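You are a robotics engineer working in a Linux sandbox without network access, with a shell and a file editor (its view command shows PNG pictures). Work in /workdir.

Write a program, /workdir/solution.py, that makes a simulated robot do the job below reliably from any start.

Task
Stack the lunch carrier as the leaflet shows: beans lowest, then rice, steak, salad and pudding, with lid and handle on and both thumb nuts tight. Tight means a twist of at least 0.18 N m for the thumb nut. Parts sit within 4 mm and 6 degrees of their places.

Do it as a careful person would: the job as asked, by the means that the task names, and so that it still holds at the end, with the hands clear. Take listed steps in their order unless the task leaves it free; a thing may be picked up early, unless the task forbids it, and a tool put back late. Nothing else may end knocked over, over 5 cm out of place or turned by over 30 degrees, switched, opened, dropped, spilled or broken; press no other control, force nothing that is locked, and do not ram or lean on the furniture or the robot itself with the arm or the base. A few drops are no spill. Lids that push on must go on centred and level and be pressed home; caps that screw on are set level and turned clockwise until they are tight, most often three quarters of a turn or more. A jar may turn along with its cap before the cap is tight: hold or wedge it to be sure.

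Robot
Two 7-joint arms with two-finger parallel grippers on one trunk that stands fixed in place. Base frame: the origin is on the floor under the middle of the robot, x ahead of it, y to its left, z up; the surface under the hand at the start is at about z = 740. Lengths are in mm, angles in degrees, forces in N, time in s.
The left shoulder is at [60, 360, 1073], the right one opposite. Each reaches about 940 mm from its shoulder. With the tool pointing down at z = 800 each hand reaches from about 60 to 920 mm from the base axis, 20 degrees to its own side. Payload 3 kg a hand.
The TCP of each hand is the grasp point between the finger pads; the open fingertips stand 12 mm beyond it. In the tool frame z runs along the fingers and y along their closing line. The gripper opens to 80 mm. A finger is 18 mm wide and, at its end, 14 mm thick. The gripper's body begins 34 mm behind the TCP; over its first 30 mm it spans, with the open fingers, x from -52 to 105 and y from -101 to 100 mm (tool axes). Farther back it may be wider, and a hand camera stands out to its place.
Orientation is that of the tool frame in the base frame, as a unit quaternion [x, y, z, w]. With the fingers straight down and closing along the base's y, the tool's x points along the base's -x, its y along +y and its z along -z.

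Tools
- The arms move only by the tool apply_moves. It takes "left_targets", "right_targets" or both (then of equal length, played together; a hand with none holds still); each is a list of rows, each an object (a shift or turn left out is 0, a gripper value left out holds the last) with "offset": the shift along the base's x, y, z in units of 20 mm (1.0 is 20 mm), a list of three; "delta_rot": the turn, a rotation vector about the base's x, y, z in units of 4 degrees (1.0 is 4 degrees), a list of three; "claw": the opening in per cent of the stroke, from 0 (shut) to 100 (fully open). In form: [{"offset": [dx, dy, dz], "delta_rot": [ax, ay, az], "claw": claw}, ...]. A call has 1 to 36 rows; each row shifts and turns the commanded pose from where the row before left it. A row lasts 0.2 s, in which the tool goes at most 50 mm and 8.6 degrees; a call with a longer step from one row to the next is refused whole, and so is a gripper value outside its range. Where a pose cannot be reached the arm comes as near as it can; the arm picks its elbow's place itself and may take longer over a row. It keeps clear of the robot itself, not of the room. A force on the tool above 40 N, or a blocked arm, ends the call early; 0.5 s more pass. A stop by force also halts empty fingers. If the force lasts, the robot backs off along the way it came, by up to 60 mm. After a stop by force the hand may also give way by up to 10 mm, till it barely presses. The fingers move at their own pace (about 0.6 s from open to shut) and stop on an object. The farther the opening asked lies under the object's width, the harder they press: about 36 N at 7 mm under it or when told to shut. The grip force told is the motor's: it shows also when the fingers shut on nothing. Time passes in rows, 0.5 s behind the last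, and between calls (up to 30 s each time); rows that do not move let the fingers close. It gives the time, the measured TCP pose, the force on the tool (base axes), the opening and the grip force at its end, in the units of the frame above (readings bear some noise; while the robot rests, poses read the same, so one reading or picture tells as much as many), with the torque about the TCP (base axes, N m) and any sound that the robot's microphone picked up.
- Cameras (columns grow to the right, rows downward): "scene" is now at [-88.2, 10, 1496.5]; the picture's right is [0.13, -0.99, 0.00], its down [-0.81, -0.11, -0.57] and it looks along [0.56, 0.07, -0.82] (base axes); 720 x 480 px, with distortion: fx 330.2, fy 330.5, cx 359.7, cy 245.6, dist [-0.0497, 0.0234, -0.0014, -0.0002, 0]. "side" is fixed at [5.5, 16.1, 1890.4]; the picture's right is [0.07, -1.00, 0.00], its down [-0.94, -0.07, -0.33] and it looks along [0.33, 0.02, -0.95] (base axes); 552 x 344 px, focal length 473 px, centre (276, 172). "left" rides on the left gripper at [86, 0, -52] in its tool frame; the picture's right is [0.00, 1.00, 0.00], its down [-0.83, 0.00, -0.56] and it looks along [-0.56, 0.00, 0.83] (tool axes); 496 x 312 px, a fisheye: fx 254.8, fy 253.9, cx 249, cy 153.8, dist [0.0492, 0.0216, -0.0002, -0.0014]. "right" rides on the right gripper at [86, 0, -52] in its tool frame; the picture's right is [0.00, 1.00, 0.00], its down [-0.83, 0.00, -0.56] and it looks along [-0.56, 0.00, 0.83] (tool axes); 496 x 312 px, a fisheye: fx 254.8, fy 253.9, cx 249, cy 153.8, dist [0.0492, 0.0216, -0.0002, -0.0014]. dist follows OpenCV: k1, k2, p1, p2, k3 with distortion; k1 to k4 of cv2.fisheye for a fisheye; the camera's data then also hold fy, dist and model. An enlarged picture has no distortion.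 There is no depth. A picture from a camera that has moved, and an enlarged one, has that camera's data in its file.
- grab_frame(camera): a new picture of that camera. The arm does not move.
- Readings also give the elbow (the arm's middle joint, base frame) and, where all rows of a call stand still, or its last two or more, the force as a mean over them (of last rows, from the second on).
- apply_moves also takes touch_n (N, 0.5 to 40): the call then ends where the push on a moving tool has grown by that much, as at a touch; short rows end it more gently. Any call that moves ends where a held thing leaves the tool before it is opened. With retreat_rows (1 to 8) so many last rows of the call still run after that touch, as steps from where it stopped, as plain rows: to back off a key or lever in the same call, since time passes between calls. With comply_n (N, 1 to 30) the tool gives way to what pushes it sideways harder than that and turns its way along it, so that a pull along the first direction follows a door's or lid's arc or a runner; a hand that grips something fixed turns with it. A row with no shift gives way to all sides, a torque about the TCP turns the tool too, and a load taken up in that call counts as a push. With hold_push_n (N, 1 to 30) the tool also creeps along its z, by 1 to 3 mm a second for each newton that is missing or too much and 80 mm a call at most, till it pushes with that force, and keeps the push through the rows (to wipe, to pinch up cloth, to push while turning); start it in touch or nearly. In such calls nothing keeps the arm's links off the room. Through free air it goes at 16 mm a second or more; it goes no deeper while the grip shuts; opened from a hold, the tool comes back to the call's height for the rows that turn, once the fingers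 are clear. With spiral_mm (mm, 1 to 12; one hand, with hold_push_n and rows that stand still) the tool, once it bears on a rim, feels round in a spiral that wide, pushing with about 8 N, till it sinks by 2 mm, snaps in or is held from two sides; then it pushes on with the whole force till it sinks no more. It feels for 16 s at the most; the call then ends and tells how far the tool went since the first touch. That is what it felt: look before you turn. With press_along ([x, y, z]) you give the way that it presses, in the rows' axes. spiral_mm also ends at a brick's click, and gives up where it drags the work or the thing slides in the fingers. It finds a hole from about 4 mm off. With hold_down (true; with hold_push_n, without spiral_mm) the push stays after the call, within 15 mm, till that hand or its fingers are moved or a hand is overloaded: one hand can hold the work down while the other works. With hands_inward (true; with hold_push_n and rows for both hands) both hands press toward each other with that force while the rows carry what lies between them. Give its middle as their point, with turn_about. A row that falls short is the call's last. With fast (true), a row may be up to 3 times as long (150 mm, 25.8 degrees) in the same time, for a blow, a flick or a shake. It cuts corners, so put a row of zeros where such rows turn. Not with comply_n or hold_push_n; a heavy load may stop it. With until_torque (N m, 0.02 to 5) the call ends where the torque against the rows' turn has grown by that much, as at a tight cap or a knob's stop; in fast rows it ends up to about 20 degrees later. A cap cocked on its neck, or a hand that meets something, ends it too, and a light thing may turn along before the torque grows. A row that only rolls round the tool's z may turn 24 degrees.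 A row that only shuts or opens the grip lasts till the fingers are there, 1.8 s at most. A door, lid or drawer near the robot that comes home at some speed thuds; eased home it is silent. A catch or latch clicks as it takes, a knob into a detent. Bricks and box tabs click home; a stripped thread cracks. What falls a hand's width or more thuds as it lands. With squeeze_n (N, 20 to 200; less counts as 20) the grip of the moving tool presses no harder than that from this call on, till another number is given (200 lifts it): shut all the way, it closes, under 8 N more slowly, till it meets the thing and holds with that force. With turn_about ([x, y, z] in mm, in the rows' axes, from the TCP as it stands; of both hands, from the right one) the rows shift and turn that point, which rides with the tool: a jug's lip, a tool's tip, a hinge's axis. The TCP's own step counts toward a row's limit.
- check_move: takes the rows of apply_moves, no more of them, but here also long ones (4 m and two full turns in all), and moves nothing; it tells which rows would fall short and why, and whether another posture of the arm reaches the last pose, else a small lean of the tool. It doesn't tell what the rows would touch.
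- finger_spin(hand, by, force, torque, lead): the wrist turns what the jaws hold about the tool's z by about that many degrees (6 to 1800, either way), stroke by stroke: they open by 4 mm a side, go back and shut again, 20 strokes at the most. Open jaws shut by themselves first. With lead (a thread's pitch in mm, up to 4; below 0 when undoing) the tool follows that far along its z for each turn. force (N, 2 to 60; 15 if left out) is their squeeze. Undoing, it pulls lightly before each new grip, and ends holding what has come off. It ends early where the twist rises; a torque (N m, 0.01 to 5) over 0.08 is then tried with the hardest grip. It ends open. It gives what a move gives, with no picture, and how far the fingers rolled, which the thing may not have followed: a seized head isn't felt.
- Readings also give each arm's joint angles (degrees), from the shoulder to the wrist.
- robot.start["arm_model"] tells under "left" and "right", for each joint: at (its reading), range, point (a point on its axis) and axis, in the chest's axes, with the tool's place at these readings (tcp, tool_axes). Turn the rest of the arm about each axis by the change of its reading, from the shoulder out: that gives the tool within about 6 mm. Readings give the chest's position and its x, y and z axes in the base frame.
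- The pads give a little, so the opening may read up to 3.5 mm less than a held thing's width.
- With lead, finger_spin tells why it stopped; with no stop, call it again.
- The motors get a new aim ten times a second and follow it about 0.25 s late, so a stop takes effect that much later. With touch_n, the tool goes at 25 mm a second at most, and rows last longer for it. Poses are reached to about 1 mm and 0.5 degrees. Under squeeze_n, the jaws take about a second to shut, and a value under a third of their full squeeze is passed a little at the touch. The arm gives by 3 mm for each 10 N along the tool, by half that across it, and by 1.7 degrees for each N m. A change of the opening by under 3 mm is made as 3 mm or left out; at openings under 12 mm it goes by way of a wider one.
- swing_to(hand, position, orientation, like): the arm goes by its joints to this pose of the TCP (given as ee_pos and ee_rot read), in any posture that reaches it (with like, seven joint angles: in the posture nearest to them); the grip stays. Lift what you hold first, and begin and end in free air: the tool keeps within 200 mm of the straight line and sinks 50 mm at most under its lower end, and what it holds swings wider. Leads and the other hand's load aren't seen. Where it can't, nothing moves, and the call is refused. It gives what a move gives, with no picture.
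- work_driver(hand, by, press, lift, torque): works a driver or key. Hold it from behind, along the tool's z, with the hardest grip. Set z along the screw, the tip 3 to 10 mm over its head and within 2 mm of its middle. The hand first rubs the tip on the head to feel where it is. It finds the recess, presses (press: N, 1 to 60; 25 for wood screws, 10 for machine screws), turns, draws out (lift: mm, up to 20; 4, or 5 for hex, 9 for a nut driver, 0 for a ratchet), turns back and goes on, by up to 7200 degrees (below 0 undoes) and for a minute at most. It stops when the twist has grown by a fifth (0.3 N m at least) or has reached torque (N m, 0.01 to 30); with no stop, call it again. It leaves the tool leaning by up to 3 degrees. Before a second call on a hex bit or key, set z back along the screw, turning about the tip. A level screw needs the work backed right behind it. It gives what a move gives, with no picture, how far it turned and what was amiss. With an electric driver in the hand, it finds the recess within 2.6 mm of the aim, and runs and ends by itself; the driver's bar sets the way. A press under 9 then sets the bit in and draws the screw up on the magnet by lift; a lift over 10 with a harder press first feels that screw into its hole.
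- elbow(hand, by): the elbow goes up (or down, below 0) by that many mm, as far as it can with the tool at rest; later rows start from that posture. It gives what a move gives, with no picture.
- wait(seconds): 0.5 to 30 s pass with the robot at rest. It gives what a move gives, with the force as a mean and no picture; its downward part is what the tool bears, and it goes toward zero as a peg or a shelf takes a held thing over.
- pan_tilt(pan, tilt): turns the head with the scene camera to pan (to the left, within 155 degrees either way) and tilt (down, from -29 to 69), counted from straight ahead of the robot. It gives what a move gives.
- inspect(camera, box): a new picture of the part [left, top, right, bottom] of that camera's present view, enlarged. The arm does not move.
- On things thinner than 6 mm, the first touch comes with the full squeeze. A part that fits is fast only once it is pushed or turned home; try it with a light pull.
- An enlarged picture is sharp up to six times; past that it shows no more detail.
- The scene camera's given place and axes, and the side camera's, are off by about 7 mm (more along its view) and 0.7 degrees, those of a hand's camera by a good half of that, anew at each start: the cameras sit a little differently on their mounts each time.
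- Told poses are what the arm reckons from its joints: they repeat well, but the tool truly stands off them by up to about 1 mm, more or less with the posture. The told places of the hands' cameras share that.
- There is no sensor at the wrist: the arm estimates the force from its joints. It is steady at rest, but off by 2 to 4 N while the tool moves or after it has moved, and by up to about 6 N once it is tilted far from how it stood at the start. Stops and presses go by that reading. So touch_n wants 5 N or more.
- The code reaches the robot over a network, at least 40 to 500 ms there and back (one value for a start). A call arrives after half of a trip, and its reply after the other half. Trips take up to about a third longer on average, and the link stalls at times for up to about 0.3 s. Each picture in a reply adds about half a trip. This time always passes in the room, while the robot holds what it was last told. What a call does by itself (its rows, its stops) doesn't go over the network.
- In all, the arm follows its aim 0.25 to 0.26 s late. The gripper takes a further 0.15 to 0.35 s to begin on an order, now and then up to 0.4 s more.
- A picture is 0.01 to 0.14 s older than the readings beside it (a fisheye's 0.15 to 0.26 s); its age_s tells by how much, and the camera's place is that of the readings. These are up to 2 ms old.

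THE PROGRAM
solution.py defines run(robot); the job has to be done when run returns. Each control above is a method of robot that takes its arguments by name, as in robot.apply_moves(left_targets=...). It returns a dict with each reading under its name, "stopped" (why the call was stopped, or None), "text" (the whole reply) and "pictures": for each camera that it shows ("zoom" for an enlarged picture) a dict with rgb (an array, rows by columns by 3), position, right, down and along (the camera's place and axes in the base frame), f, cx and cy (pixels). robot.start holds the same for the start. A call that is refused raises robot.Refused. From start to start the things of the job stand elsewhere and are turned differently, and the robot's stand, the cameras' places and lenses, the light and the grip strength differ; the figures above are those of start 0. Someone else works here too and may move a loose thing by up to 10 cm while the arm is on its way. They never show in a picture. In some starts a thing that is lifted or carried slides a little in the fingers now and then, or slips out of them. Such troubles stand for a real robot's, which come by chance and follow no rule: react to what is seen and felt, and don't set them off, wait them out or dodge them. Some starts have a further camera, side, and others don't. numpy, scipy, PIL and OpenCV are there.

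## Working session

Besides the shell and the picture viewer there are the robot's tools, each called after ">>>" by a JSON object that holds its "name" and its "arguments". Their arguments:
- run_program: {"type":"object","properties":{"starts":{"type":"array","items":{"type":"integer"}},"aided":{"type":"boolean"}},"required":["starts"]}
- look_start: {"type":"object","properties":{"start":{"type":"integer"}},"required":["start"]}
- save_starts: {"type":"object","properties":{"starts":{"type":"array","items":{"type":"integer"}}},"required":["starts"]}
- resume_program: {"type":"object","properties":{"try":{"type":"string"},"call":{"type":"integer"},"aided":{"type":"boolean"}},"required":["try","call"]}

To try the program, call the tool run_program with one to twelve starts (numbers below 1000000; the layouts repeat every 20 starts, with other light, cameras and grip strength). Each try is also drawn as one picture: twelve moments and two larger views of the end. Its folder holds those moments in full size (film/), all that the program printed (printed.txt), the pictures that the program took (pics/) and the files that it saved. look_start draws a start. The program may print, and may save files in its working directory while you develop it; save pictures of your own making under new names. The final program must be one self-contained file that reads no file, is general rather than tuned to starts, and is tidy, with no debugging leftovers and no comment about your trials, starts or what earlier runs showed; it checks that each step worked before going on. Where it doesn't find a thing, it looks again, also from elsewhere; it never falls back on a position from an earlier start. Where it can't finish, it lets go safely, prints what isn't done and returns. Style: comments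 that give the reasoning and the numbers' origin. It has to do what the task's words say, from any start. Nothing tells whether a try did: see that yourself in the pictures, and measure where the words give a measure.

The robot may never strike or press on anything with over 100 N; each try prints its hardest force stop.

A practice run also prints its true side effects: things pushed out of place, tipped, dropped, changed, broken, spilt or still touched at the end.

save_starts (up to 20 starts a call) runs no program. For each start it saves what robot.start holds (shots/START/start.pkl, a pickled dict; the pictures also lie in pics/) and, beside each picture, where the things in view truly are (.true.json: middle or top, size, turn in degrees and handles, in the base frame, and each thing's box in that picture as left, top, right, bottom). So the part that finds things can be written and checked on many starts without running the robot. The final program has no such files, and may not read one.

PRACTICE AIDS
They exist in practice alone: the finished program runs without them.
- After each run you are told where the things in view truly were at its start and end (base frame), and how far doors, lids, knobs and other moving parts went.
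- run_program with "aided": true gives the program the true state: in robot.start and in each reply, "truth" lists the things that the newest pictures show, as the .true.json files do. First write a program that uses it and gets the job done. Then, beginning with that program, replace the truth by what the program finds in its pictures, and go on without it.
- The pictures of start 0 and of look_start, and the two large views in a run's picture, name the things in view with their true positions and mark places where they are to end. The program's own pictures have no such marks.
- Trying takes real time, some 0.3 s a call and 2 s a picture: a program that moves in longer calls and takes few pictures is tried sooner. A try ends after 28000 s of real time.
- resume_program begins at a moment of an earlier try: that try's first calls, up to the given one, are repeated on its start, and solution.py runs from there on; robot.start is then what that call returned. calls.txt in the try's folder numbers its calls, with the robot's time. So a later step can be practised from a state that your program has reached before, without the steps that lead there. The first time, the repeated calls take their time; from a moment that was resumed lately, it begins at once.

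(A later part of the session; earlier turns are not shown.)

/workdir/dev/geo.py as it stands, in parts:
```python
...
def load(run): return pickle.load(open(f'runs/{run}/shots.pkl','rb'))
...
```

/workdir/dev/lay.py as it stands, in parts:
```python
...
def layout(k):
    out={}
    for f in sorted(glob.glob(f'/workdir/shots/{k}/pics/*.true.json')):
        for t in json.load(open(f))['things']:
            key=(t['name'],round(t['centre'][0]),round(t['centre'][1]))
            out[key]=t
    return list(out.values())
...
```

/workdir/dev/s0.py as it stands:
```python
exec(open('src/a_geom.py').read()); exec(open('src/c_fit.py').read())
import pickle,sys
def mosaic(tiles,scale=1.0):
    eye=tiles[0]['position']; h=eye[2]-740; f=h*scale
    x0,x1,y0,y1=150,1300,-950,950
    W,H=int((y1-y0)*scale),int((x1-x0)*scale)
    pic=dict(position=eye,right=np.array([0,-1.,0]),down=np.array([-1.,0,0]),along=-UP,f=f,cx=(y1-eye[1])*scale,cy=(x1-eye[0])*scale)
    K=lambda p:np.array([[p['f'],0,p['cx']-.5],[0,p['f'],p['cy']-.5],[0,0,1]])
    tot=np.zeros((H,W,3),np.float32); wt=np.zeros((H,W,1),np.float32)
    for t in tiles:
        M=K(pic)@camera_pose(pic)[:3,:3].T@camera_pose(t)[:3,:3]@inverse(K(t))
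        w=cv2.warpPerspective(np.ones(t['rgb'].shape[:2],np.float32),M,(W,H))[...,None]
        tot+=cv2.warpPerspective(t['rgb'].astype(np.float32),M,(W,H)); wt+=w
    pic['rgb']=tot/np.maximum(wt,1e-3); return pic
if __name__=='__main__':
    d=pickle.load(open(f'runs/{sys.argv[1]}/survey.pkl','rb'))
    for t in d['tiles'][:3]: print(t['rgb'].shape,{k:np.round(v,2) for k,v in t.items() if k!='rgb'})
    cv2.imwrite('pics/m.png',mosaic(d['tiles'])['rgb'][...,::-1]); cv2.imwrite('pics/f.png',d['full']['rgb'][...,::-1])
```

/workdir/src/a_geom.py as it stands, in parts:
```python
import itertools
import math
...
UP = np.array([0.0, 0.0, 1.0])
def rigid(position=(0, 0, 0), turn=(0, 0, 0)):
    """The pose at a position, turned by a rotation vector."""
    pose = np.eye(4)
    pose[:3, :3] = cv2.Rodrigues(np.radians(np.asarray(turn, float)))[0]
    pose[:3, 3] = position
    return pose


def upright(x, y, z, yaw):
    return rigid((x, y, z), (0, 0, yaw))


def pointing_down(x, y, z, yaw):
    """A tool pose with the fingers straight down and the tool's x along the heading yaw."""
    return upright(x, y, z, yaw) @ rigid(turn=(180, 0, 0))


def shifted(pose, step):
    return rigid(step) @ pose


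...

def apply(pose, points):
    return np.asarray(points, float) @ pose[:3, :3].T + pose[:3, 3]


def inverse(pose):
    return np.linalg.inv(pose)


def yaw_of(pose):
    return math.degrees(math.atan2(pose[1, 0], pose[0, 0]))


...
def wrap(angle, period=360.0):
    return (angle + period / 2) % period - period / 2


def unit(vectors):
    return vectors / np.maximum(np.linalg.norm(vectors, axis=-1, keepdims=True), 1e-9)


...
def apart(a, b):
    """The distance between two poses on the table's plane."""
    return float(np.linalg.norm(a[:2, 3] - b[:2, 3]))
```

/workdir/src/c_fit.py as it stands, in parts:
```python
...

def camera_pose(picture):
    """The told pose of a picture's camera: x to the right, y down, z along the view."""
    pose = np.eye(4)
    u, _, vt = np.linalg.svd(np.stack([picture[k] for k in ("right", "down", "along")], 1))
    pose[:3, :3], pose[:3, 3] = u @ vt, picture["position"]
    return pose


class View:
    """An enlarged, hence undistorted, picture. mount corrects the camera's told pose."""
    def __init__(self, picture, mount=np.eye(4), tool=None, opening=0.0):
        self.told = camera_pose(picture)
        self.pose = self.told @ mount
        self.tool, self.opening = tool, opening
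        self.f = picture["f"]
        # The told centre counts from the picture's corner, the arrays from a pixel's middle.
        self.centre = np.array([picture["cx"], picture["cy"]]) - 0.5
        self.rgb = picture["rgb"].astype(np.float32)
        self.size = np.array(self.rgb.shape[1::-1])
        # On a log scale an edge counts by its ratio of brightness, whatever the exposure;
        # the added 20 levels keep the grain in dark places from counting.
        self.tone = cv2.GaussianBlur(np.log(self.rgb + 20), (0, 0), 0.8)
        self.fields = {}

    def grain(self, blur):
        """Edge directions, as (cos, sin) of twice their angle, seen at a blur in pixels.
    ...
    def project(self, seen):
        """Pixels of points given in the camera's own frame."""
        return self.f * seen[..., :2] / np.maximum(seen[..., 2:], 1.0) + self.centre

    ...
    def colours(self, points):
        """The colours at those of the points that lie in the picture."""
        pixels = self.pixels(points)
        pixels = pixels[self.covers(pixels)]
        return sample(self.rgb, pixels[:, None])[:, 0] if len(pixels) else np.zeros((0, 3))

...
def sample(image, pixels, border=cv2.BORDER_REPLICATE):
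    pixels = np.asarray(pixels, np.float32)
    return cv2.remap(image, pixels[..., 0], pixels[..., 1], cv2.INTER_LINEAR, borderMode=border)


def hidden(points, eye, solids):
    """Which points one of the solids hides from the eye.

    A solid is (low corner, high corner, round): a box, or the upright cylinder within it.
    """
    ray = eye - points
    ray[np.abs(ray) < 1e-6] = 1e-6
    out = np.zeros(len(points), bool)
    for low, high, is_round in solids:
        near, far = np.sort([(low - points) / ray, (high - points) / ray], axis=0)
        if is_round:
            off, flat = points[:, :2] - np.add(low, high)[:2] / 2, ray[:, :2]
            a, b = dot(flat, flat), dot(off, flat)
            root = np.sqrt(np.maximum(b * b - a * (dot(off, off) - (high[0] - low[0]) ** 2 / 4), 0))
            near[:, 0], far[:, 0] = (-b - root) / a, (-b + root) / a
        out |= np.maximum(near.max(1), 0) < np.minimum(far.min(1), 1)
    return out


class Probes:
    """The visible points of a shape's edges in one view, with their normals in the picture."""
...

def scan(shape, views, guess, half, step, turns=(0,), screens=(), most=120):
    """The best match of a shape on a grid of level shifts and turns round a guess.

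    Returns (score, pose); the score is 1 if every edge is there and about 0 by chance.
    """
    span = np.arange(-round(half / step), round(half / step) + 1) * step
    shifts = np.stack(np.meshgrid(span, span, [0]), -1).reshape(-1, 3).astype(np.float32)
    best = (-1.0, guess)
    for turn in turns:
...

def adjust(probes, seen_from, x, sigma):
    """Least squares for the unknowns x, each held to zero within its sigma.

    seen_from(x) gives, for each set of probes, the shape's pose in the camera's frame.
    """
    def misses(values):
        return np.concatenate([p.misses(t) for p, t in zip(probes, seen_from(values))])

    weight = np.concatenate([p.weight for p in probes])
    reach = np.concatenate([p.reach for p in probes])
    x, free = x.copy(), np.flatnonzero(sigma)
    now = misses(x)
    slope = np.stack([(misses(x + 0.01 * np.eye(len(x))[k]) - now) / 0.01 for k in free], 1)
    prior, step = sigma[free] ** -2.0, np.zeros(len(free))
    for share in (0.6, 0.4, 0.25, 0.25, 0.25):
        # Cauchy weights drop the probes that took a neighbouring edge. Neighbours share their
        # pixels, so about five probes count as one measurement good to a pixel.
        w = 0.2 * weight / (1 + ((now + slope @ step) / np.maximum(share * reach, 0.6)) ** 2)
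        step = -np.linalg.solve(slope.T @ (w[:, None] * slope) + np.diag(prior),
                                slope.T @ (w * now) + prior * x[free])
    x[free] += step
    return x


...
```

```bash
cd /workdir; cat > dev/s1.py <<'E'
exec(open('dev/s0.py').read().split("if __name__")[0])
ims=[]
for k in (1,2,3,4,5,8):
    d=pickle.load(open(f'runs/010_start{k}/survey.pkl','rb'))
    ims.append(cv2.resize(mosaic(d['tiles'])['rgb'][250:,100:-100,::-1].astype(np.uint8),None,fx=.45,fy=.45,interpolation=cv2.INTER_AREA))
cv2.imwrite('pics/m.png',np.vstack([np.hstack(ims[i:i+2]) for i in(0,2,4)]))
E
python3 dev/s1.py
```

```text
(no output)
```

View /workdir/pics/m.png

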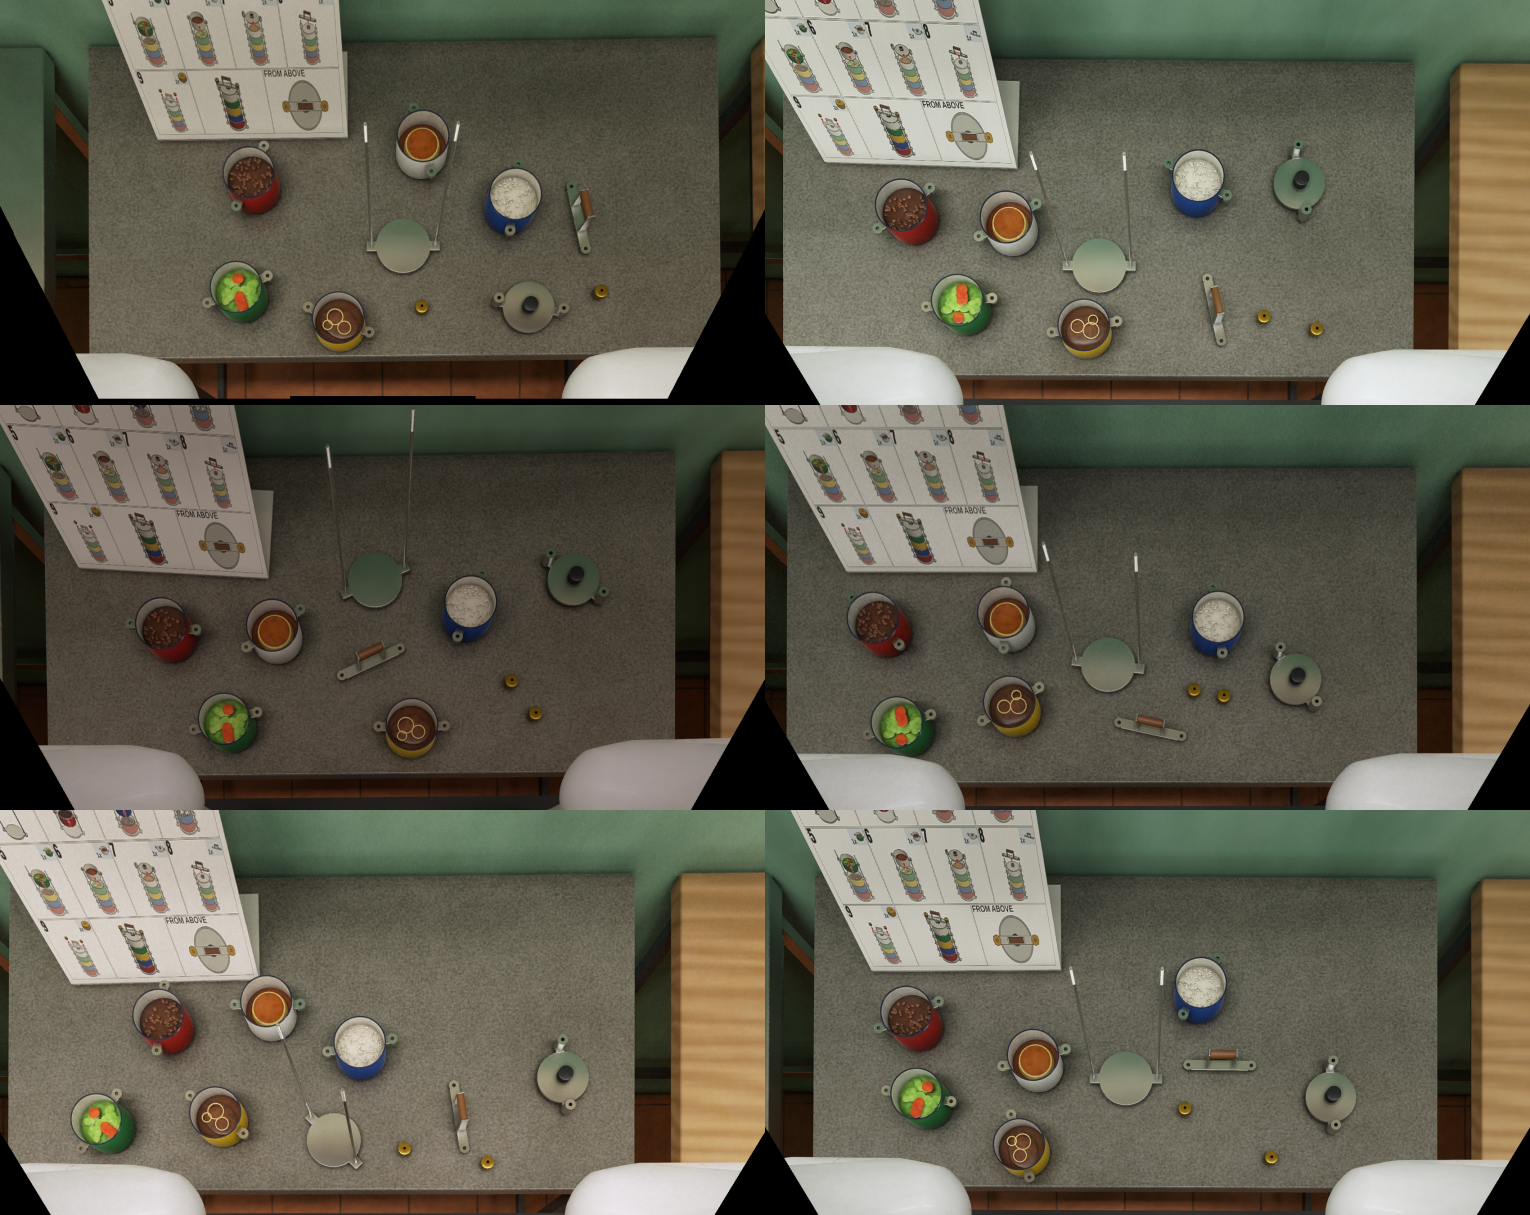

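```bash
cd /workdir; cat > src/b_shapes.py <<'E'


# --------------------------------------------------------------------------------------------
# The carrier's parts, as measured in enlarged pictures. Each has its origin in the middle of
# its underside, z up and its holes along x.
# --------------------------------------------------------------------------------------------

ROD = 70.0       # from the carrier's middle to each rod, and so to each hole
TIP = 244.0      # height of the rods' tips

# sense: +1 if the tone rises toward the right of the edge's run, -1 if it falls, 0 if either.
Edge = collections.namedtuple("Edge", "name points sense")
Solid = collections.namedtuple("Solid", "low high is_round")


def ring(x, z, radius, start=0, end=360, count=40):
    angles = np.radians(np.linspace(start, end, count, endpoint=False))
    return np.stack([x + radius * np.cos(angles), radius * np.sin(angles), z + 0 * angles], 1)


def arc(name, *args, **keywords):
    return Edge(name, ring(*args, **keywords), 0)


def line(name, start, end, count):
    return Edge(name, np.linspace(start, end, count), 0)


def bearing(eye, x=0.0):
    return math.degrees(math.atan2(eye[1], eye[0] - x))


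def flanks(name, x, radius, low, high, eye, count):
    """The two outlines of an upright cylinder, as the eye sees it."""
    half = math.degrees(math.acos(min(1.0, radius / max(math.hypot(eye[0] - x, eye[1]), 1e-6))))
    feet = ring(x, low, radius, bearing(eye, x) - half, bearing(eye, x) + 3 * half, 2)
    return [line(name, foot, foot + (high - low) * UP, count) for foot in feet]


def ears(z, hole, sweep):
    """The two holes and, over sweep degrees, the outlines of the ears round them."""
    return [edge for x, out in ((ROD, 0), (-ROD, 180)) for edge in (
        arc("hole", x, z, hole, count=24),
        arc("ear", x, z, 11, out - sweep / 2, out + sweep / 2, count=36))]


def drum(x, radius, low, high):
    return Solid(np.array([x - radius, -radius, low]), np.array([x + radius, radius, high]), True)


def block(low, high):
    return Solid(np.array(low, float), np.array(high, float), False)


def gripping(x, y, z, yaws):
    """Tool poses that grip at a point: upright, and leaning either way about the closing line.

    A lean of 10 degrees moves the wrist by 36 mm, for things at the ends of the arms' reach.
    """
    return [pointing_down(x, y, z, yaw) @ rigid(turn=(0, lean, 0))
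            for yaw in yaws for lean in (0, 10, -10)]


class Shape:
    solids = []             # lie just inside the part: what it hides from view
    bulk = []               # lie just outside it: what the arm keeps clear of
    radius = 81.0           # how far it extends from its middle
    yaws = (0, 180)         # the range of turns in which it looks different
    step = 6.0              # the grid on which to search the whole table for it
    behind_hand = True      # whether the camera's own hand can hide it

    def edges(self, eye):
        """The outlines that it shows to an eye at this place in its own frame."""
        raise NotImplementedError

    def patches(self, eye):
        """(points, tint) for surfaces of a telling colour; tint is explained at Survey.tint."""
        return []


class Pan(Shape):
    solids = [drum(0, 52.6, 0, 39)]
    bulk = [drum(0, 56, 0, 42), block((-81, -11, 0), (81, 11, 34))]
    # A pan is wider than the jaws, so it is pinched by its wall, midway between the ears.
    # The fingertips then stay 3 mm above the food.
    grips = gripping(0, 54, 40, (0, 180)) + gripping(0, -54, 40, (0, 180))
    width, opening = 4.3, 20.0
    holes_low, asides = 30.0, (110, 0)

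    def __init__(self, food, wall):
        self.food, self.wall = food, wall

    def edges(self, eye):
        # The rim is a dark wire, 1.2 mm in radius: it shows one edge to either side.
        wire = ring(0, 41.1, 54.0, count=120)
        side = 1.2 * unit(np.cross(np.cross(UP, wire), eye - wire))
        return [Edge("rim", wire + side, 1), Edge("rim", wire - side, -1)] + ears(34, 4.0, 240)

    def patches(self, eye):
        food = np.vstack([ring(0, 26, r) for r in (8, 16, 24)])
        wall = np.vstack([ring(0, z, 53, bearing(eye) - 45, bearing(eye) + 45) for z in (10, 18)])
        sees_wall = math.hypot(*eye[:2]) > 0.3 * eye[2]
        return [(food, self.food)] + [(wall, self.wall)] * sees_wall


class Lid(Shape):
    solids = [drum(0, 14.5, 0, 21), drum(0, 55, 0, 8)] + [drum(x, 10.3, 0, 23) for x in (ROD, -ROD)]
    bulk = [drum(0, 56, 0, 12), block((-81, -16, 0), (81, 16, 24))]
    # By the knob, the fingertips 2.5 mm above the dome; both bosses are then in the camera's view.
    grips = gripping(0, 0, 26, (0, 180))
    width, opening = 30.8, 50.0
    holes_low, asides = 0.0, (100, -100)

    def edges(self, eye):
        near = bearing(eye)
        return ([arc("disc", 0, 9, 56, count=100), arc("knob", 0, 22, 15.8, near + 100, near + 260)]
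                + flanks("knob", 0, 15.8, 17, 22, eye, 6) + ears(24, 3.9, 360))

    def patches(self, eye):
        return [(np.vstack([ring(0, 22, r) for r in (4, 9)]), (0, 0, -1.0))]


class Handle(Shape):
    solids = [block((-30, -5, 30), (30, 5, 41))] + [
        block((x - 1.5, -7, 7), (x + 1.5, 7, 43)) for x in (29.5, -29.5)]
    bulk = [block((-81, -11, 0), (81, 11, 6)), block((-32, -9, 0), (32, 9, 44))]
    grips = gripping(0, 0, 34, (0, 180))
    width, opening = 14.9, 36.0
    holes_low, asides = 0.0, (60, -60)
    step = 5.0

    def edges(self, eye):
        # The wooden grip is a level cylinder, 7.7 mm in radius, with its axis 35.5 mm up.
        toward = math.atan2(eye[2] - 35.5, eye[1])
        half = math.acos(7.7 / math.hypot(eye[2] - 35.5, eye[1]))
        wood = [(7.7 * math.cos(a), 35.5 + 7.7 * math.sin(a)) for a in (toward + half, toward - half)]
        return ([line("wood", (-25, y, z), (25, y, z), 30) for y, z in wood]
                + [line("plate", (-60, y, 5.8), (60, y, 5.8), 50) for y in (11, -11)]
                + ears(5.8, 3.9, 200))

    def patches(self, eye):
        return [(np.linspace((-20, 0, 35.5), (20, 0, 35.5), 30), (0, 0, 0))]


class Nut(Shape):
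    solids = [drum(0, 12.5, 0, 12)]
    bulk = [drum(0, 14, 0, 14)]
    radius, yaws, step = 14.0, (0, 0), 2.5
    grips = gripping(0, 0, 15, range(0, 360, 30))
    width, opening = 26.5, 42.0
    holes_low, asides = 0.0, (50, -50)

    def edges(self, eye):
        return [arc("hole", 0, 14, 3.25, count=30), arc("knurl", 0, 13, 13.5, count=72)]

    def patches(self, eye):
        return [(np.vstack([ring(0, 14, r) for r in (7, 10)]), (0, 0, 0))]


class Plate(Shape):
    """The foot of the frame."""
    solids = [drum(0, 59, 0, 6)]
    bulk = [drum(0, 60, 0, 7), block((-81, -11, 0), (81, 11, 7))]

    def edges(self, eye):
        return [arc("plate", 0, 7, 60, start, start + 156, 60) for start in (12, 192)]


class Tips(Shape):
    """The threaded ends of the rods, down to the height low."""

    def __init__(self, places=(ROD, -ROD), low=TIP - 23):
        self.places, self.low = places, low

    def edges(self, eye):
        return [edge for x in self.places for edge in
                [arc("tip", x, TIP, 2, count=24)] + flanks("rod", x, 3, self.low, TIP - 3, eye, 20)]


class Stack(Shape):
    """The frame with what is on it so far; of that, only the top part is looked for."""
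    # The empty frame is light enough to lift by one rod, with the jaws bearing its moment.
    grips = gripping(ROD, 0, TIP - 8, (90, 270)) + gripping(-ROD, 0, TIP - 8, (90, 270))
    width, opening = 6.0, 24.0

    def __init__(self, top=Plate(), seat=0.0):
        self.top, self.lift = top, seat * UP
        self.height = seat + max(s.high[2] for s in top.bulk if s.high[0] > ROD)
        self.rods = Tips(low=self.height + 3)
        self.solids = [Solid(s.low + self.lift, s.high + self.lift, s.is_round) for s in top.solids]
        self.bulk = ([Solid(s.low, s.high + self.lift, s.is_round) for s in top.bulk]
                     + [drum(0, 60, 0, seat)] + [drum(x, 3, 0, TIP) for x in (ROD, -ROD)])

    def edges(self, eye):
        return self.rods.edges(eye) + [
            e._replace(points=e.points + self.lift) for e in self.top.edges(eye - self.lift)]

    def patches(self, eye):
        return [(points + self.lift, tint) for points, tint in self.top.patches(eye - self.lift)]


class Leaflet(Shape):
    """A white board, 420 by 300 mm, that faces the robot and leans back by 28 degrees."""
    bulk = [block((x, -210, 0), (193, 210, z)) for x, z in ((0, 70), (35, 135), (70, 200), (105, 265))]
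    radius, yaws, step = 0.0, (-24, 24), 8.0

    def edges(self, eye):
        return [line("foot", (0, -205, 2), (0, 205, 2), 80)] + [
            line("side", (5, y, 10), (106, y, 200), 40) for y in (210, -210)]

    def patches(self, eye):
        return [(np.linspace((x, -190, 1.88 * x), (x, 190, 1.88 * x), 60), (0, 0, 0.8))
                for x in (15, 80)]


class Fingers(Shape):
    """In the tool's frame: each finger's end and the seam between its pad and its body."""
    behind_hand = False

    def __init__(self, opening):
        self.half = opening / 2

    def edges(self, eye):
        return [line("finger", (9.3, side * (self.half + y0), z0), (9.3, side * (self.half + y1), z1), 14)
                for side in (1, -1) for y0, z0, y1, z1 in ((4, 9.9, 12.5, 9.9), (9, 9, 9, -3))]


def hand_solids(opening):
    """In the tool's frame: the fingers and the gripper's body, which block the camera's view."""
    half = opening / 2
    return [block((-11, half, -40), (11, half + 26, 13)), block((-11, -half - 26, -40), (11, -half, 13)),
            block((-25, -100, -90), (22, 100, -35))]
E
sed -i 's/^import itertools/import collections\nimport itertools/' src/a_geom.py
python3 - <<'E'
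s=open('/workdir/src/c_fit.py').read()
s=s.replace('''def camera_pose(picture):''','''FULL_EDGE = 0.12     # a step in log brightness that is surely an edge
FAINT_EDGE = 0.025   # a step no larger than the table's speckle gives along a line


def camera_pose(picture):''')
a=s.index('def scan('); b=s.index('def adjust(')
s=s[:a]+'''def scan(shape, views, guess, half, step, turns=(0,), screens=()):
    """Matches of a shape on a grid of level shifts, up to half either way, and of turns.

    Returns the peaks as (score, pose), best first. The score is 1 if every edge is there,
    and about 0 by chance.
    """
    span = np.arange(-round(half / step), round(half / step) + 1) * step
    shifts = np.stack(np.meshgrid(span, span, [0]), -1).reshape(-1, 3).astype(np.float32)
    poses = [turned(guess, turn) for turn in turns]
    scores = np.zeros((len(poses), len(shifts)))
    for score, pose in zip(scores, poses):
        count = 0
        for view in views:
            probes = Probes(shape, view, pose, screens)
            if not len(probes.points):
                continue
            some = slice(None, None, math.ceil(len(probes.points) / 120))
            field, shrink = view.grain(0.7 * step * np.median(probes.scale))
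            into = inverse(view.pose)
            seen = (apply(into @ pose, probes.points[some]).astype(np.float32)[None]
                    + (shifts @ into[:3, :3].T.astype(np.float32))[:, None])
            found = sample(field, (view.project(seen) + 0.5) / shrink - 0.5, cv2.BORDER_CONSTANT)
            nx, ny = probes.normal[some].T
            score += found[..., 0] @ (nx * nx - ny * ny) + found[..., 1] @ (2 * nx * ny)
            count += len(nx)
        score /= max(count, 20)
    best = scores.max(0)
    peaks = np.flatnonzero(best == ndimage.maximum_filter(best.reshape(len(span), -1), 7).ravel())
    return [(float(best[k]), shifted(poses[scores[:, k].argmax()], shifts[k]))
            for k in peaks[np.argsort(-best[peaks])][:5]]


'''+s[b:]
s=s.replace('''    """Which points one of the solids hides from the eye.

    A solid is (low corner, high corner, round): a box, or the upright cylinder within it.
    """''','''    """Which points one of the solids hides from the eye."""''')
s=s.replace('''        self.centre = np.array([picture["cx"], picture["cy"]]) - 0.5''','''        self.centre = np.array([picture["cx"], picture["cy"]], np.float32) - 0.5''').replace('self.f = picture["f"]','self.f = float(picture["f"])')
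open('/workdir/src/c_fit.py','w').write(s)
s=open('/workdir/src/a_geom.py').read()
s=s.replace('''def apply(pose''','''def turned(pose, angle):
    """The pose turned about the vertical through its own origin."""
    return upright(*pose[:3, 3], angle) @ shifted(pose, -pose[:3, 3])


def apply(pose''')
open('/workdir/src/a_geom.py','w').write(s)
E
cat > dev/s2.py <<'E'
for f in('a_geom','b_shapes','c_fit'): exec(open(f'src/{f}.py').read())
src=open('dev/s0.py').read(); exec(src[src.index('import pickle'):src.index('if __name__')])
import time
from dev.lay import layout
def cands(shape,view):
    lo,hi=shape.yaws; coarse=np.linspace(lo,hi,12 if hi>lo else 1,endpoint=False); fine=np.linspace(lo,hi,45 if hi>lo else 1,endpoint=False)
    P=[p for x in range(300,1000,200) for y in range(-600,601,200) for p in scan(shape,[view],upright(x,y,740,0),100,shape.step,coarse)]
    P.sort(key=lambda p:-p[0]); out=[]
    for s,p in P[:40]:
        if any(apart(p,q)<3*shape.step for _,q,_ in out): continue
        out.append((*scan(shape,[view],upright(*p[:3,3],0),1.4*shape.step,shape.step/3,fine)[0],s))
        if len(out)>=12: break
    return out
SH={'pan':Pan((0,0,0),(0,0,0)),'lid':Lid(),'handle':Handle(),'nut':Nut(),'frame':Stack(),'leaflet':Leaflet()}
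for k in map(int,sys.argv[1:]):
    d=pickle.load(open(f'runs/010_start{k}/survey.pkl','rb')); v=View(mosaic(d['tiles'])); L=layout(k)
    g=np.stack(np.meshgrid(np.arange(300,700,10),np.arange(-500,500,10),[740]),-1).reshape(-1,3); table=np.median(v.colours(g),0)
    print('start',k,table)
    for nm,sh in SH.items():
        t=time.time(); C=cands(sh,v); t=time.time()-t; false=[]
        for rank,(s,p,s0) in enumerate(C):
            eye=apply(inverse(p),v.pose[:3,3]); tint=[]
            for pts,_ in sh.patches(eye):
                c=v.colours(apply(p,pts))
                if len(c): l=np.log((np.median(c,0)+5)/(table+5)); tint.append(np.round([l[0]-l[1],l[1]-l[2],l.mean()],2).tolist())
            T=[u for u in L if nm in u['name'] and np.linalg.norm(np.array(u['centre'][:2])-(96.5*(nm=='leaflet'),0)-p[:2,3])<35]
            if T: print('  ',T[0]['name'],rank,round(s0,2),round(s,2),(p[:2,3]-T[0]['centre'][:2]).round(),round(wrap(yaw_of(p)-T[0]['yaw']-90*(nm=='leaflet'),180)),tint)
            else: false.append((round(s,2),p[:2,3].astype(int).tolist(),tint[:1]))
        print('      ',nm,round(t,1),'s false',sorted(false)[::-1][:2])
E
PYTHONPATH=. python3 dev/s2.py 1 3 5
```

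```text
Traceback (most recent call last):
  File "/workdir/dev/s2.py", line 1, in <module>
    for f in('a_geom','b_shapes','c_fit'): exec(open(f'src/{f}.py').read())
                                           ~~~~^^^^^^^^^^^^^^^^^^^^^^^^^^^^
  File "<string>", line 5, in <module>
ModuleNotFoundError: No module named 'cv2'
```

```bash
cd /workdir; echo $PYTHONPATH; sed -i 's/^from dev.lay/from lay/' dev/s2.py; python3 dev/s2.py 1 3 5
```

```text
start 1 [95.54175 89.9292  74.15881]Traceback (most recent call last):
  File "/workdir/dev/s2.py", line 23, in <module>
    for pts,_ in sh.patches(eye):
                 ~~~~~~~~~~^^^^^
  File "<string>", line 103, in patches
TypeError: can't multiply sequence by non-int of type 'numpy.bool'
```

```bash
cd /workdir; python3 - <<'E'
s=open('src/b_shapes.py').read()
s=s.replace('''        sees_wall = math.hypot(*eye[:2]) > 0.3 * eye[2]
        return [(food, self.food)] + [(wall, self.wall)] * sees_wall''','''        from_above = math.hypot(*eye[:2]) < 0.3 * eye[2]
        return [(food, self.food)] + ([] if from_above else [(wall, self.wall)])''')
open('src/b_shapes.py','w').write(s)
E
python3 dev/s2.py 1 3 5
```

```text
start 1 [95.54175 89.9292  74.15881]
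   pudding pan 0 0.65 0.79 [-6.  5.] 1 [[0.6200000047683716, 0.8299999833106995, -0.4000000059604645], [-0.029999999329447746, -0.03999999910593033, 0.17000000178813934]]
   steak pan 1 0.63 0.87 [-9.  3.] 1 [[0.38999998569488525, 0.23000000417232513, -0.25999999046325684], [0.17000000178813934, 0.8199999928474426, -0.1899999976158142]]
   rice pan 2 0.63 0.8 [-2.  4.] 0 [[-0.009999999776482582, -0.03999999910593033, 0.6600000262260437], [-0.47999998927116394, -0.7099999785423279, -0.7099999785423279]]
   bean pan 3 0.59 0.84 [-10.   7.] 1 [[0.38999998569488525, 0.1899999976158142, -0.5299999713897705], [1.090000033378601, 0.10000000149011612, -0.9800000190734863]]
   salad pan 4 0.57 0.8 [-9.  5.] 2 [[-0.11999999731779099, 0.7300000190734863, 0.25], [-0.6299999952316284, 0.4099999964237213, -0.7799999713897705]]
   bean pan 8 0.4 0.42 [-28.  -3.] 57 [[0.4099999964237213, 0.15000000596046448, -0.5299999713897705], [0.029999999329447746, -0.009999999776482582, -0.3499999940395355]]
       pan 3.9 s false [(0.55, [342, -308], [[0.019999999552965164, -0.03999999910593033, -0.20999999344348907]]), (0.53, [668, -82], [[0.20999999344348907, 0.12999999523162842, 0.10000000149011612]])]
   carrier lid 1 0.49 0.76 [-4.  2.] 0 [[-0.05999999865889549, -0.09000000357627869, -0.8100000023841858]]
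       lid 3.2 s false [(0.61, [328, 94], [[0.38999998569488525, 0.25, -0.20000000298023224]]), (0.52, [406, 322], [[-0.15000000596046448, 0.6100000143051147, 0.3400000035762787]])]
   carrying handle 3 0.54 0.73 [-1.  3.] 0 [[0.36000001430511475, 0.3199999928474426, -0.2800000011920929]]
       handle 5.2 s false [(0.43, [698, -146], [[-0.03999999910593033, 0.009999999776482582, -0.3499999940395355]]), (0.42, [733, 671], [[0.5199999809265137, 0.44999998807907104, -0.7599999904632568]])]
   thumb nut 0 0.75 0.87 [-1.  1.] 83 [[0.23999999463558197, 1.2300000190734863, -0.5299999713897705]]
   thumb nut 1 0.75 0.88 [-6.  3.] 15 [[0.23000000417232513, 1.2200000286102295, -0.3700000047683716]]
       nut 1.1 s false [(0.77, [527, -278], [[-0.05999999865889549, 0.03999999910593033, 0.17000000178813934]]), (0.68, [427, 251], [[-0.009999999776482582, 0.03999999910593033, 0.3700000047683716]])]
   carrier frame 0 0.54 0.63 [-7.  6.] 2 []
       frame 2.9 s false [(0.45, [704, -88], []), (0.44, [612, -294], [])]
       leaflet 1.4 s false [(0.97, [740, 288], [[-0.019999999552965164, -0.09000000357627869, 0.6299999952316284]]), (0.63, [897, 298], [[-0.019999999552965164, -0.07999999821186066, 0.6100000143051147]])]
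start 3 [73.17212  65.674805 54.768433]
   steak pan 0 0.74 0.86 [16.  1.] 2 [[0.41999998688697815, 0.23000000417232513, -0.2800000011920929], [0.17000000178813934, 0.8999999761581421, -0.20999999344348907]]
   salad pan 1 0.72 0.81 [10.  1.] -1 [[-0.10999999940395355, 0.7200000286102295, 0.23999999463558197], [-0.6000000238418579, 0.4099999964237213, -0.7900000214576721]]
   rice pan 2 0.65 0.79 [19.  4.] 2 [[-0.009999999776482582, -0.05000000074505806, 0.6800000071525574], [-0.3799999952316284, -0.699999988079071, -0.7400000095367432]]
   pudding pan 3 0.63 0.66 [-10.  -7.] -20 [[0.5899999737739563, 0.7300000190734863, -0.3100000023841858], [0.019999999552965164, -0.019999999552965164, -0.14000000059604645]]
   bean pan 4 0.62 0.79 [12.  3.] 0 [[0.4300000071525574, 0.2199999988079071, -0.6299999952316284], [1.2200000286102295, 0.09000000357627869, -1.0399999618530273]]
       pan 4.0 s false [(0.49, [622, -402], [[-0.1599999964237213, 0.07000000029802322, -0.09000000357627869]]), (0.35, [684, 356], [[-0.009999999776482582, -0.05000000074505806, 0.4300000071525574]])]
   carrier lid 2 0.46 0.6 [24.  0.] 2 [[-0.07999999821186066, -0.09000000357627869, -0.9399999976158142]]
       lid 3.3 s false [(0.58, [550, 242], [[0.6100000143051147, 0.699999988079071, -0.3199999928474426]]), (0.55, [324, -62], [[0.4000000059604645, 0.25999999046325684, -0.1899999976158142]])]
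   carrying handle 6 0.52 0.85 [16.  2.] 2 [[0.25, 0.14000000059604645, 0.07999999821186066]]
       handle 5.1 s false [(0.38, [205, 95], [[0.25, 0.09000000357627869, -0.8700000047683716]]), (0.37, [205, 118], [[0.2800000011920929, 0.11999999731779099, -0.8500000238418579]])]
   thumb nut 0 0.78 0.87 [19.  1.] -84 [[0.25, 1.3200000524520874, -0.4099999964237213]]
   thumb nut 1 0.78 0.88 [19.  2.] -80 [[0.23000000417232513, 1.350000023841858, -0.44999998807907104]]
       nut 1.0 s false [(0.76, [525, -164], [[-0.07000000029802322, 0.029999999329447746, 0.20999999344348907]]), (0.69, [316, -79], [[0.4300000071525574, 0.23999999463558197, -0.3100000023841858]])]
   carrier frame 0 0.5 0.55 [15.  5.] -1 []
       frame 3.1 s false [(0.47, [554, 242], []), (0.46, [530, 234], [])]
   carrier leaflet 0 0.97 0.97 [-79.  13.] 0 [[-0.019999999552965164, -0.10000000149011612, 0.6899999976158142], [-0.009999999776482582, -0.09000000357627869, 0.6000000238418579]]
       leaflet 1.4 s false [(0.68, [820, 490], [[-0.019999999552965164, -0.09000000357627869, 0.6600000262260437]]), (0.64, [825, 541], [[-0.009999999776482582, -0.09000000357627869, 0.6600000262260437]])]
start 5 [118.57214  111.05737   95.511475]
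   rice pan 0 0.71 0.87 [-10.  -7.] -1 [[-0.019999999552965164, -0.05999999865889549, 0.6100000143051147], [-0.3199999928474426, -0.6399999856948853, -0.6399999856948853]]
   pudding pan 1 0.65 0.8 [-12.  -8.] 2 [[0.5600000023841858, 0.7300000190734863, -0.27000001072883606], [-0.019999999552965164, -0.05000000074505806, 0.23000000417232513]]
   salad pan 2 0.65 0.78 [-10. -11.] 1 [[-0.07999999821186066, 0.6399999856948853, 0.23999999463558197], [-0.7300000190734863, 0.4699999988079071, -0.8500000238418579]]
   steak pan 3 0.61 0.82 [-12.  -8.] 1 [[0.38999998569488525, 0.25, -0.3199999928474426], [0.1899999976158142, 0.9800000190734863, -0.3700000047683716]]
   bean pan 5 0.57 0.78 [-13.  -9.] -2 [[0.38999998569488525, 0.20999999344348907, -0.5299999713897705], [1.1100000143051147, 0.10000000149011612, -1.0199999809265137]]
       pan 4.2 s false [(0.57, [558, 236], [[0.4699999988079071, 0.44999998807907104, -0.1599999964237213]]), (0.5, [428, -380], [[0.019999999552965164, 0.03999999910593033, 0.019999999552965164]])]
   carrier lid 4 0.43 0.72 [-8. -9.] 1 [[-0.03999999910593033, -0.07999999821186066, -0.7900000214576721]]
       lid 3.3 s false [(0.56, [360, 628], [[0.6100000143051147, 0.699999988079071, -0.05000000074505806]]), (0.51, [526, 50], [[-0.019999999552965164, -0.05999999865889549, 0.6000000238418579]])]
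   carrying handle 7 0.46 0.43 [-9.  5.] -10 [[-0.019999999552965164, -0.019999999552965164, -0.10000000149011612]]
       handle 5.0 s false [(0.45, [345, -646], [[0.14000000059604645, 0.23999999463558197, 0.3100000023841858]]), (0.43, [385, -646], [[0.1599999964237213, 0.27000001072883606, 0.25999999046325684]])]
   thumb nut 0 0.75 0.87 [-9. -8.] -60 [[0.23999999463558197, 1.1799999475479126, -0.33000001311302185]]
   thumb nut 1 0.75 0.87 [-9. -6.] -74 [[0.23000000417232513, 1.1799999475479126, -0.3400000035762787]]
       nut 1.1 s false [(0.68, [324, 304], [[0.029999999329447746, 0.05999999865889549, 0.23999999463558197]]), (0.67, [344, 350], [[0.38999998569488525, 0.23999999463558197, -0.3400000035762787]])]
   carrier frame 0 0.52 0.63 [-9. -6.] -1 []
       frame 3.1 s false [(0.42, [358, 630], []), (0.42, [356, 350], [])]
   carrier leaflet 0 0.93 0.91 [-106.  -10.] 0 [[-0.029999999329447746, -0.10999999940395355, 0.6299999952316284], [-0.019999999552965164, -0.09000000357627869, 0.5600000023841858]]
   carrier leaflet 2 0.6 0.52 [-109.   30.] 2 [[-0.029999999329447746, -0.10999999940395355, 0.6299999952316284], [-0.019999999552965164, -0.09000000357627869, 0.5600000023841858]]
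       leaflet 1.6 s false [(0.75, [812, 517], [[-0.019999999552965164, -0.09000000357627869, 0.5899999737739563]]), (0.68, [812, 565], [[-0.019999999552965164, -0.09000000357627869, 0.5899999737739563]])]
```

```bash
cd /workdir; cat > dev/t0.py <<'E'
for f in('a_geom','b_shapes','c_fit'): exec(open(f'src/{f}.py').read())
import pickle
A=[]
for k in range(20):
    s=pickle.load(open(f'shots/{k}/start.pkl','rb'))
    for h in('left','right'):
        T=np.eye(4); T[:3,:3]=Rotation.from_quat(s[h+'_ee_rot']).as_matrix(); T[:3,3]=s[h+'_ee_pos']
        p=s['pictures'][h]; C=inverse(T)@camera_pose(p); A.append([*C[:3,3],*Rotation.from_matrix(C[:3,:3]).as_euler('ZXY',degrees=True),p['f'],p['cx'],p['cy']])
A=np.array(A); np.set_printoptions(precision=2,suppress=True,linewidth=150); print(A.mean(0),A.std(0),A.min(0),A.max(0),sep='\n')
S=pickle.load(open('runs/003_start3/shots.pkl','rb'))
for s in S[:8]:
    h=s['cam']; st=s['state']; T=np.eye(4); T[:3,:3]=Rotation.from_quat(st[h+'_ee_rot']).as_matrix(); T[:3,3]=st[h+'_ee_pos']; C=inverse(T)@camera_pose(s['pic']); print(C[:3,3],Rotation.from_matrix(C[:3,:3]).as_euler('ZXY',degrees=True))
E
python3 dev/t0.py; head -20 runs/008_start8/calls.txt | cut -c1-200
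```

```text
[ 86.43  -0.04 -51.86  89.98 -34.2   -0.01 254.8  249.   153.8 ]
[0.59 0.48 0.45 0.06 0.05 0.08 0.   0.   0.  ]
[ 85.3   -0.9  -52.3   89.85 -34.31  -0.15 254.8  249.   153.8 ]
[ 87.9    1.1  -49.3   90.14 -34.11   0.14 254.8  249.   153.8 ]
[ 85.7   -0.67 -51.77] [ 90.04 -34.13   0.03]
[ 85.99  -1.26 -51.5 ] [ 90.06 -34.27   0.02]
[ 85.4    0.08 -51.67] [ 90.01 -34.22  -0.06]
[ 86.91  -1.07 -52.02] [ 90.1  -34.23   0.09]
[ 85.71  -0.79 -51.86] [ 90.   -34.17  -0.01]
[ 85.98  -1.01 -51.29] [ 89.92 -34.18  -0.03]
[ 85.34   0.04 -52.03] [ 90.06 -34.11  -0.  ]
[ 86.82  -1.23 -51.8 ] [ 90.01 -34.3    0.15]
1 4.0 s apply_moves
2 5.0 s swing_to
3 6.0 s swing_to
4 7.1 s swing_to
5 8.2 s swing_to
6 13.7 s swing_to
7 19.2 s swing_to
8 21.4 s apply_moves
9 24.0 s apply_moves
10 25.8 s apply_moves
11 27.6 s apply_moves
12 30.4 s apply_moves
13 32.8 s apply_moves
14 34.7 s apply_moves
15 34.8 s inspect
16 35.0 s grab_frame
17 35.8 s apply_moves
18 41.6 s apply_moves
19 41.8 s inspect
20 42.0 s grab_frame
```

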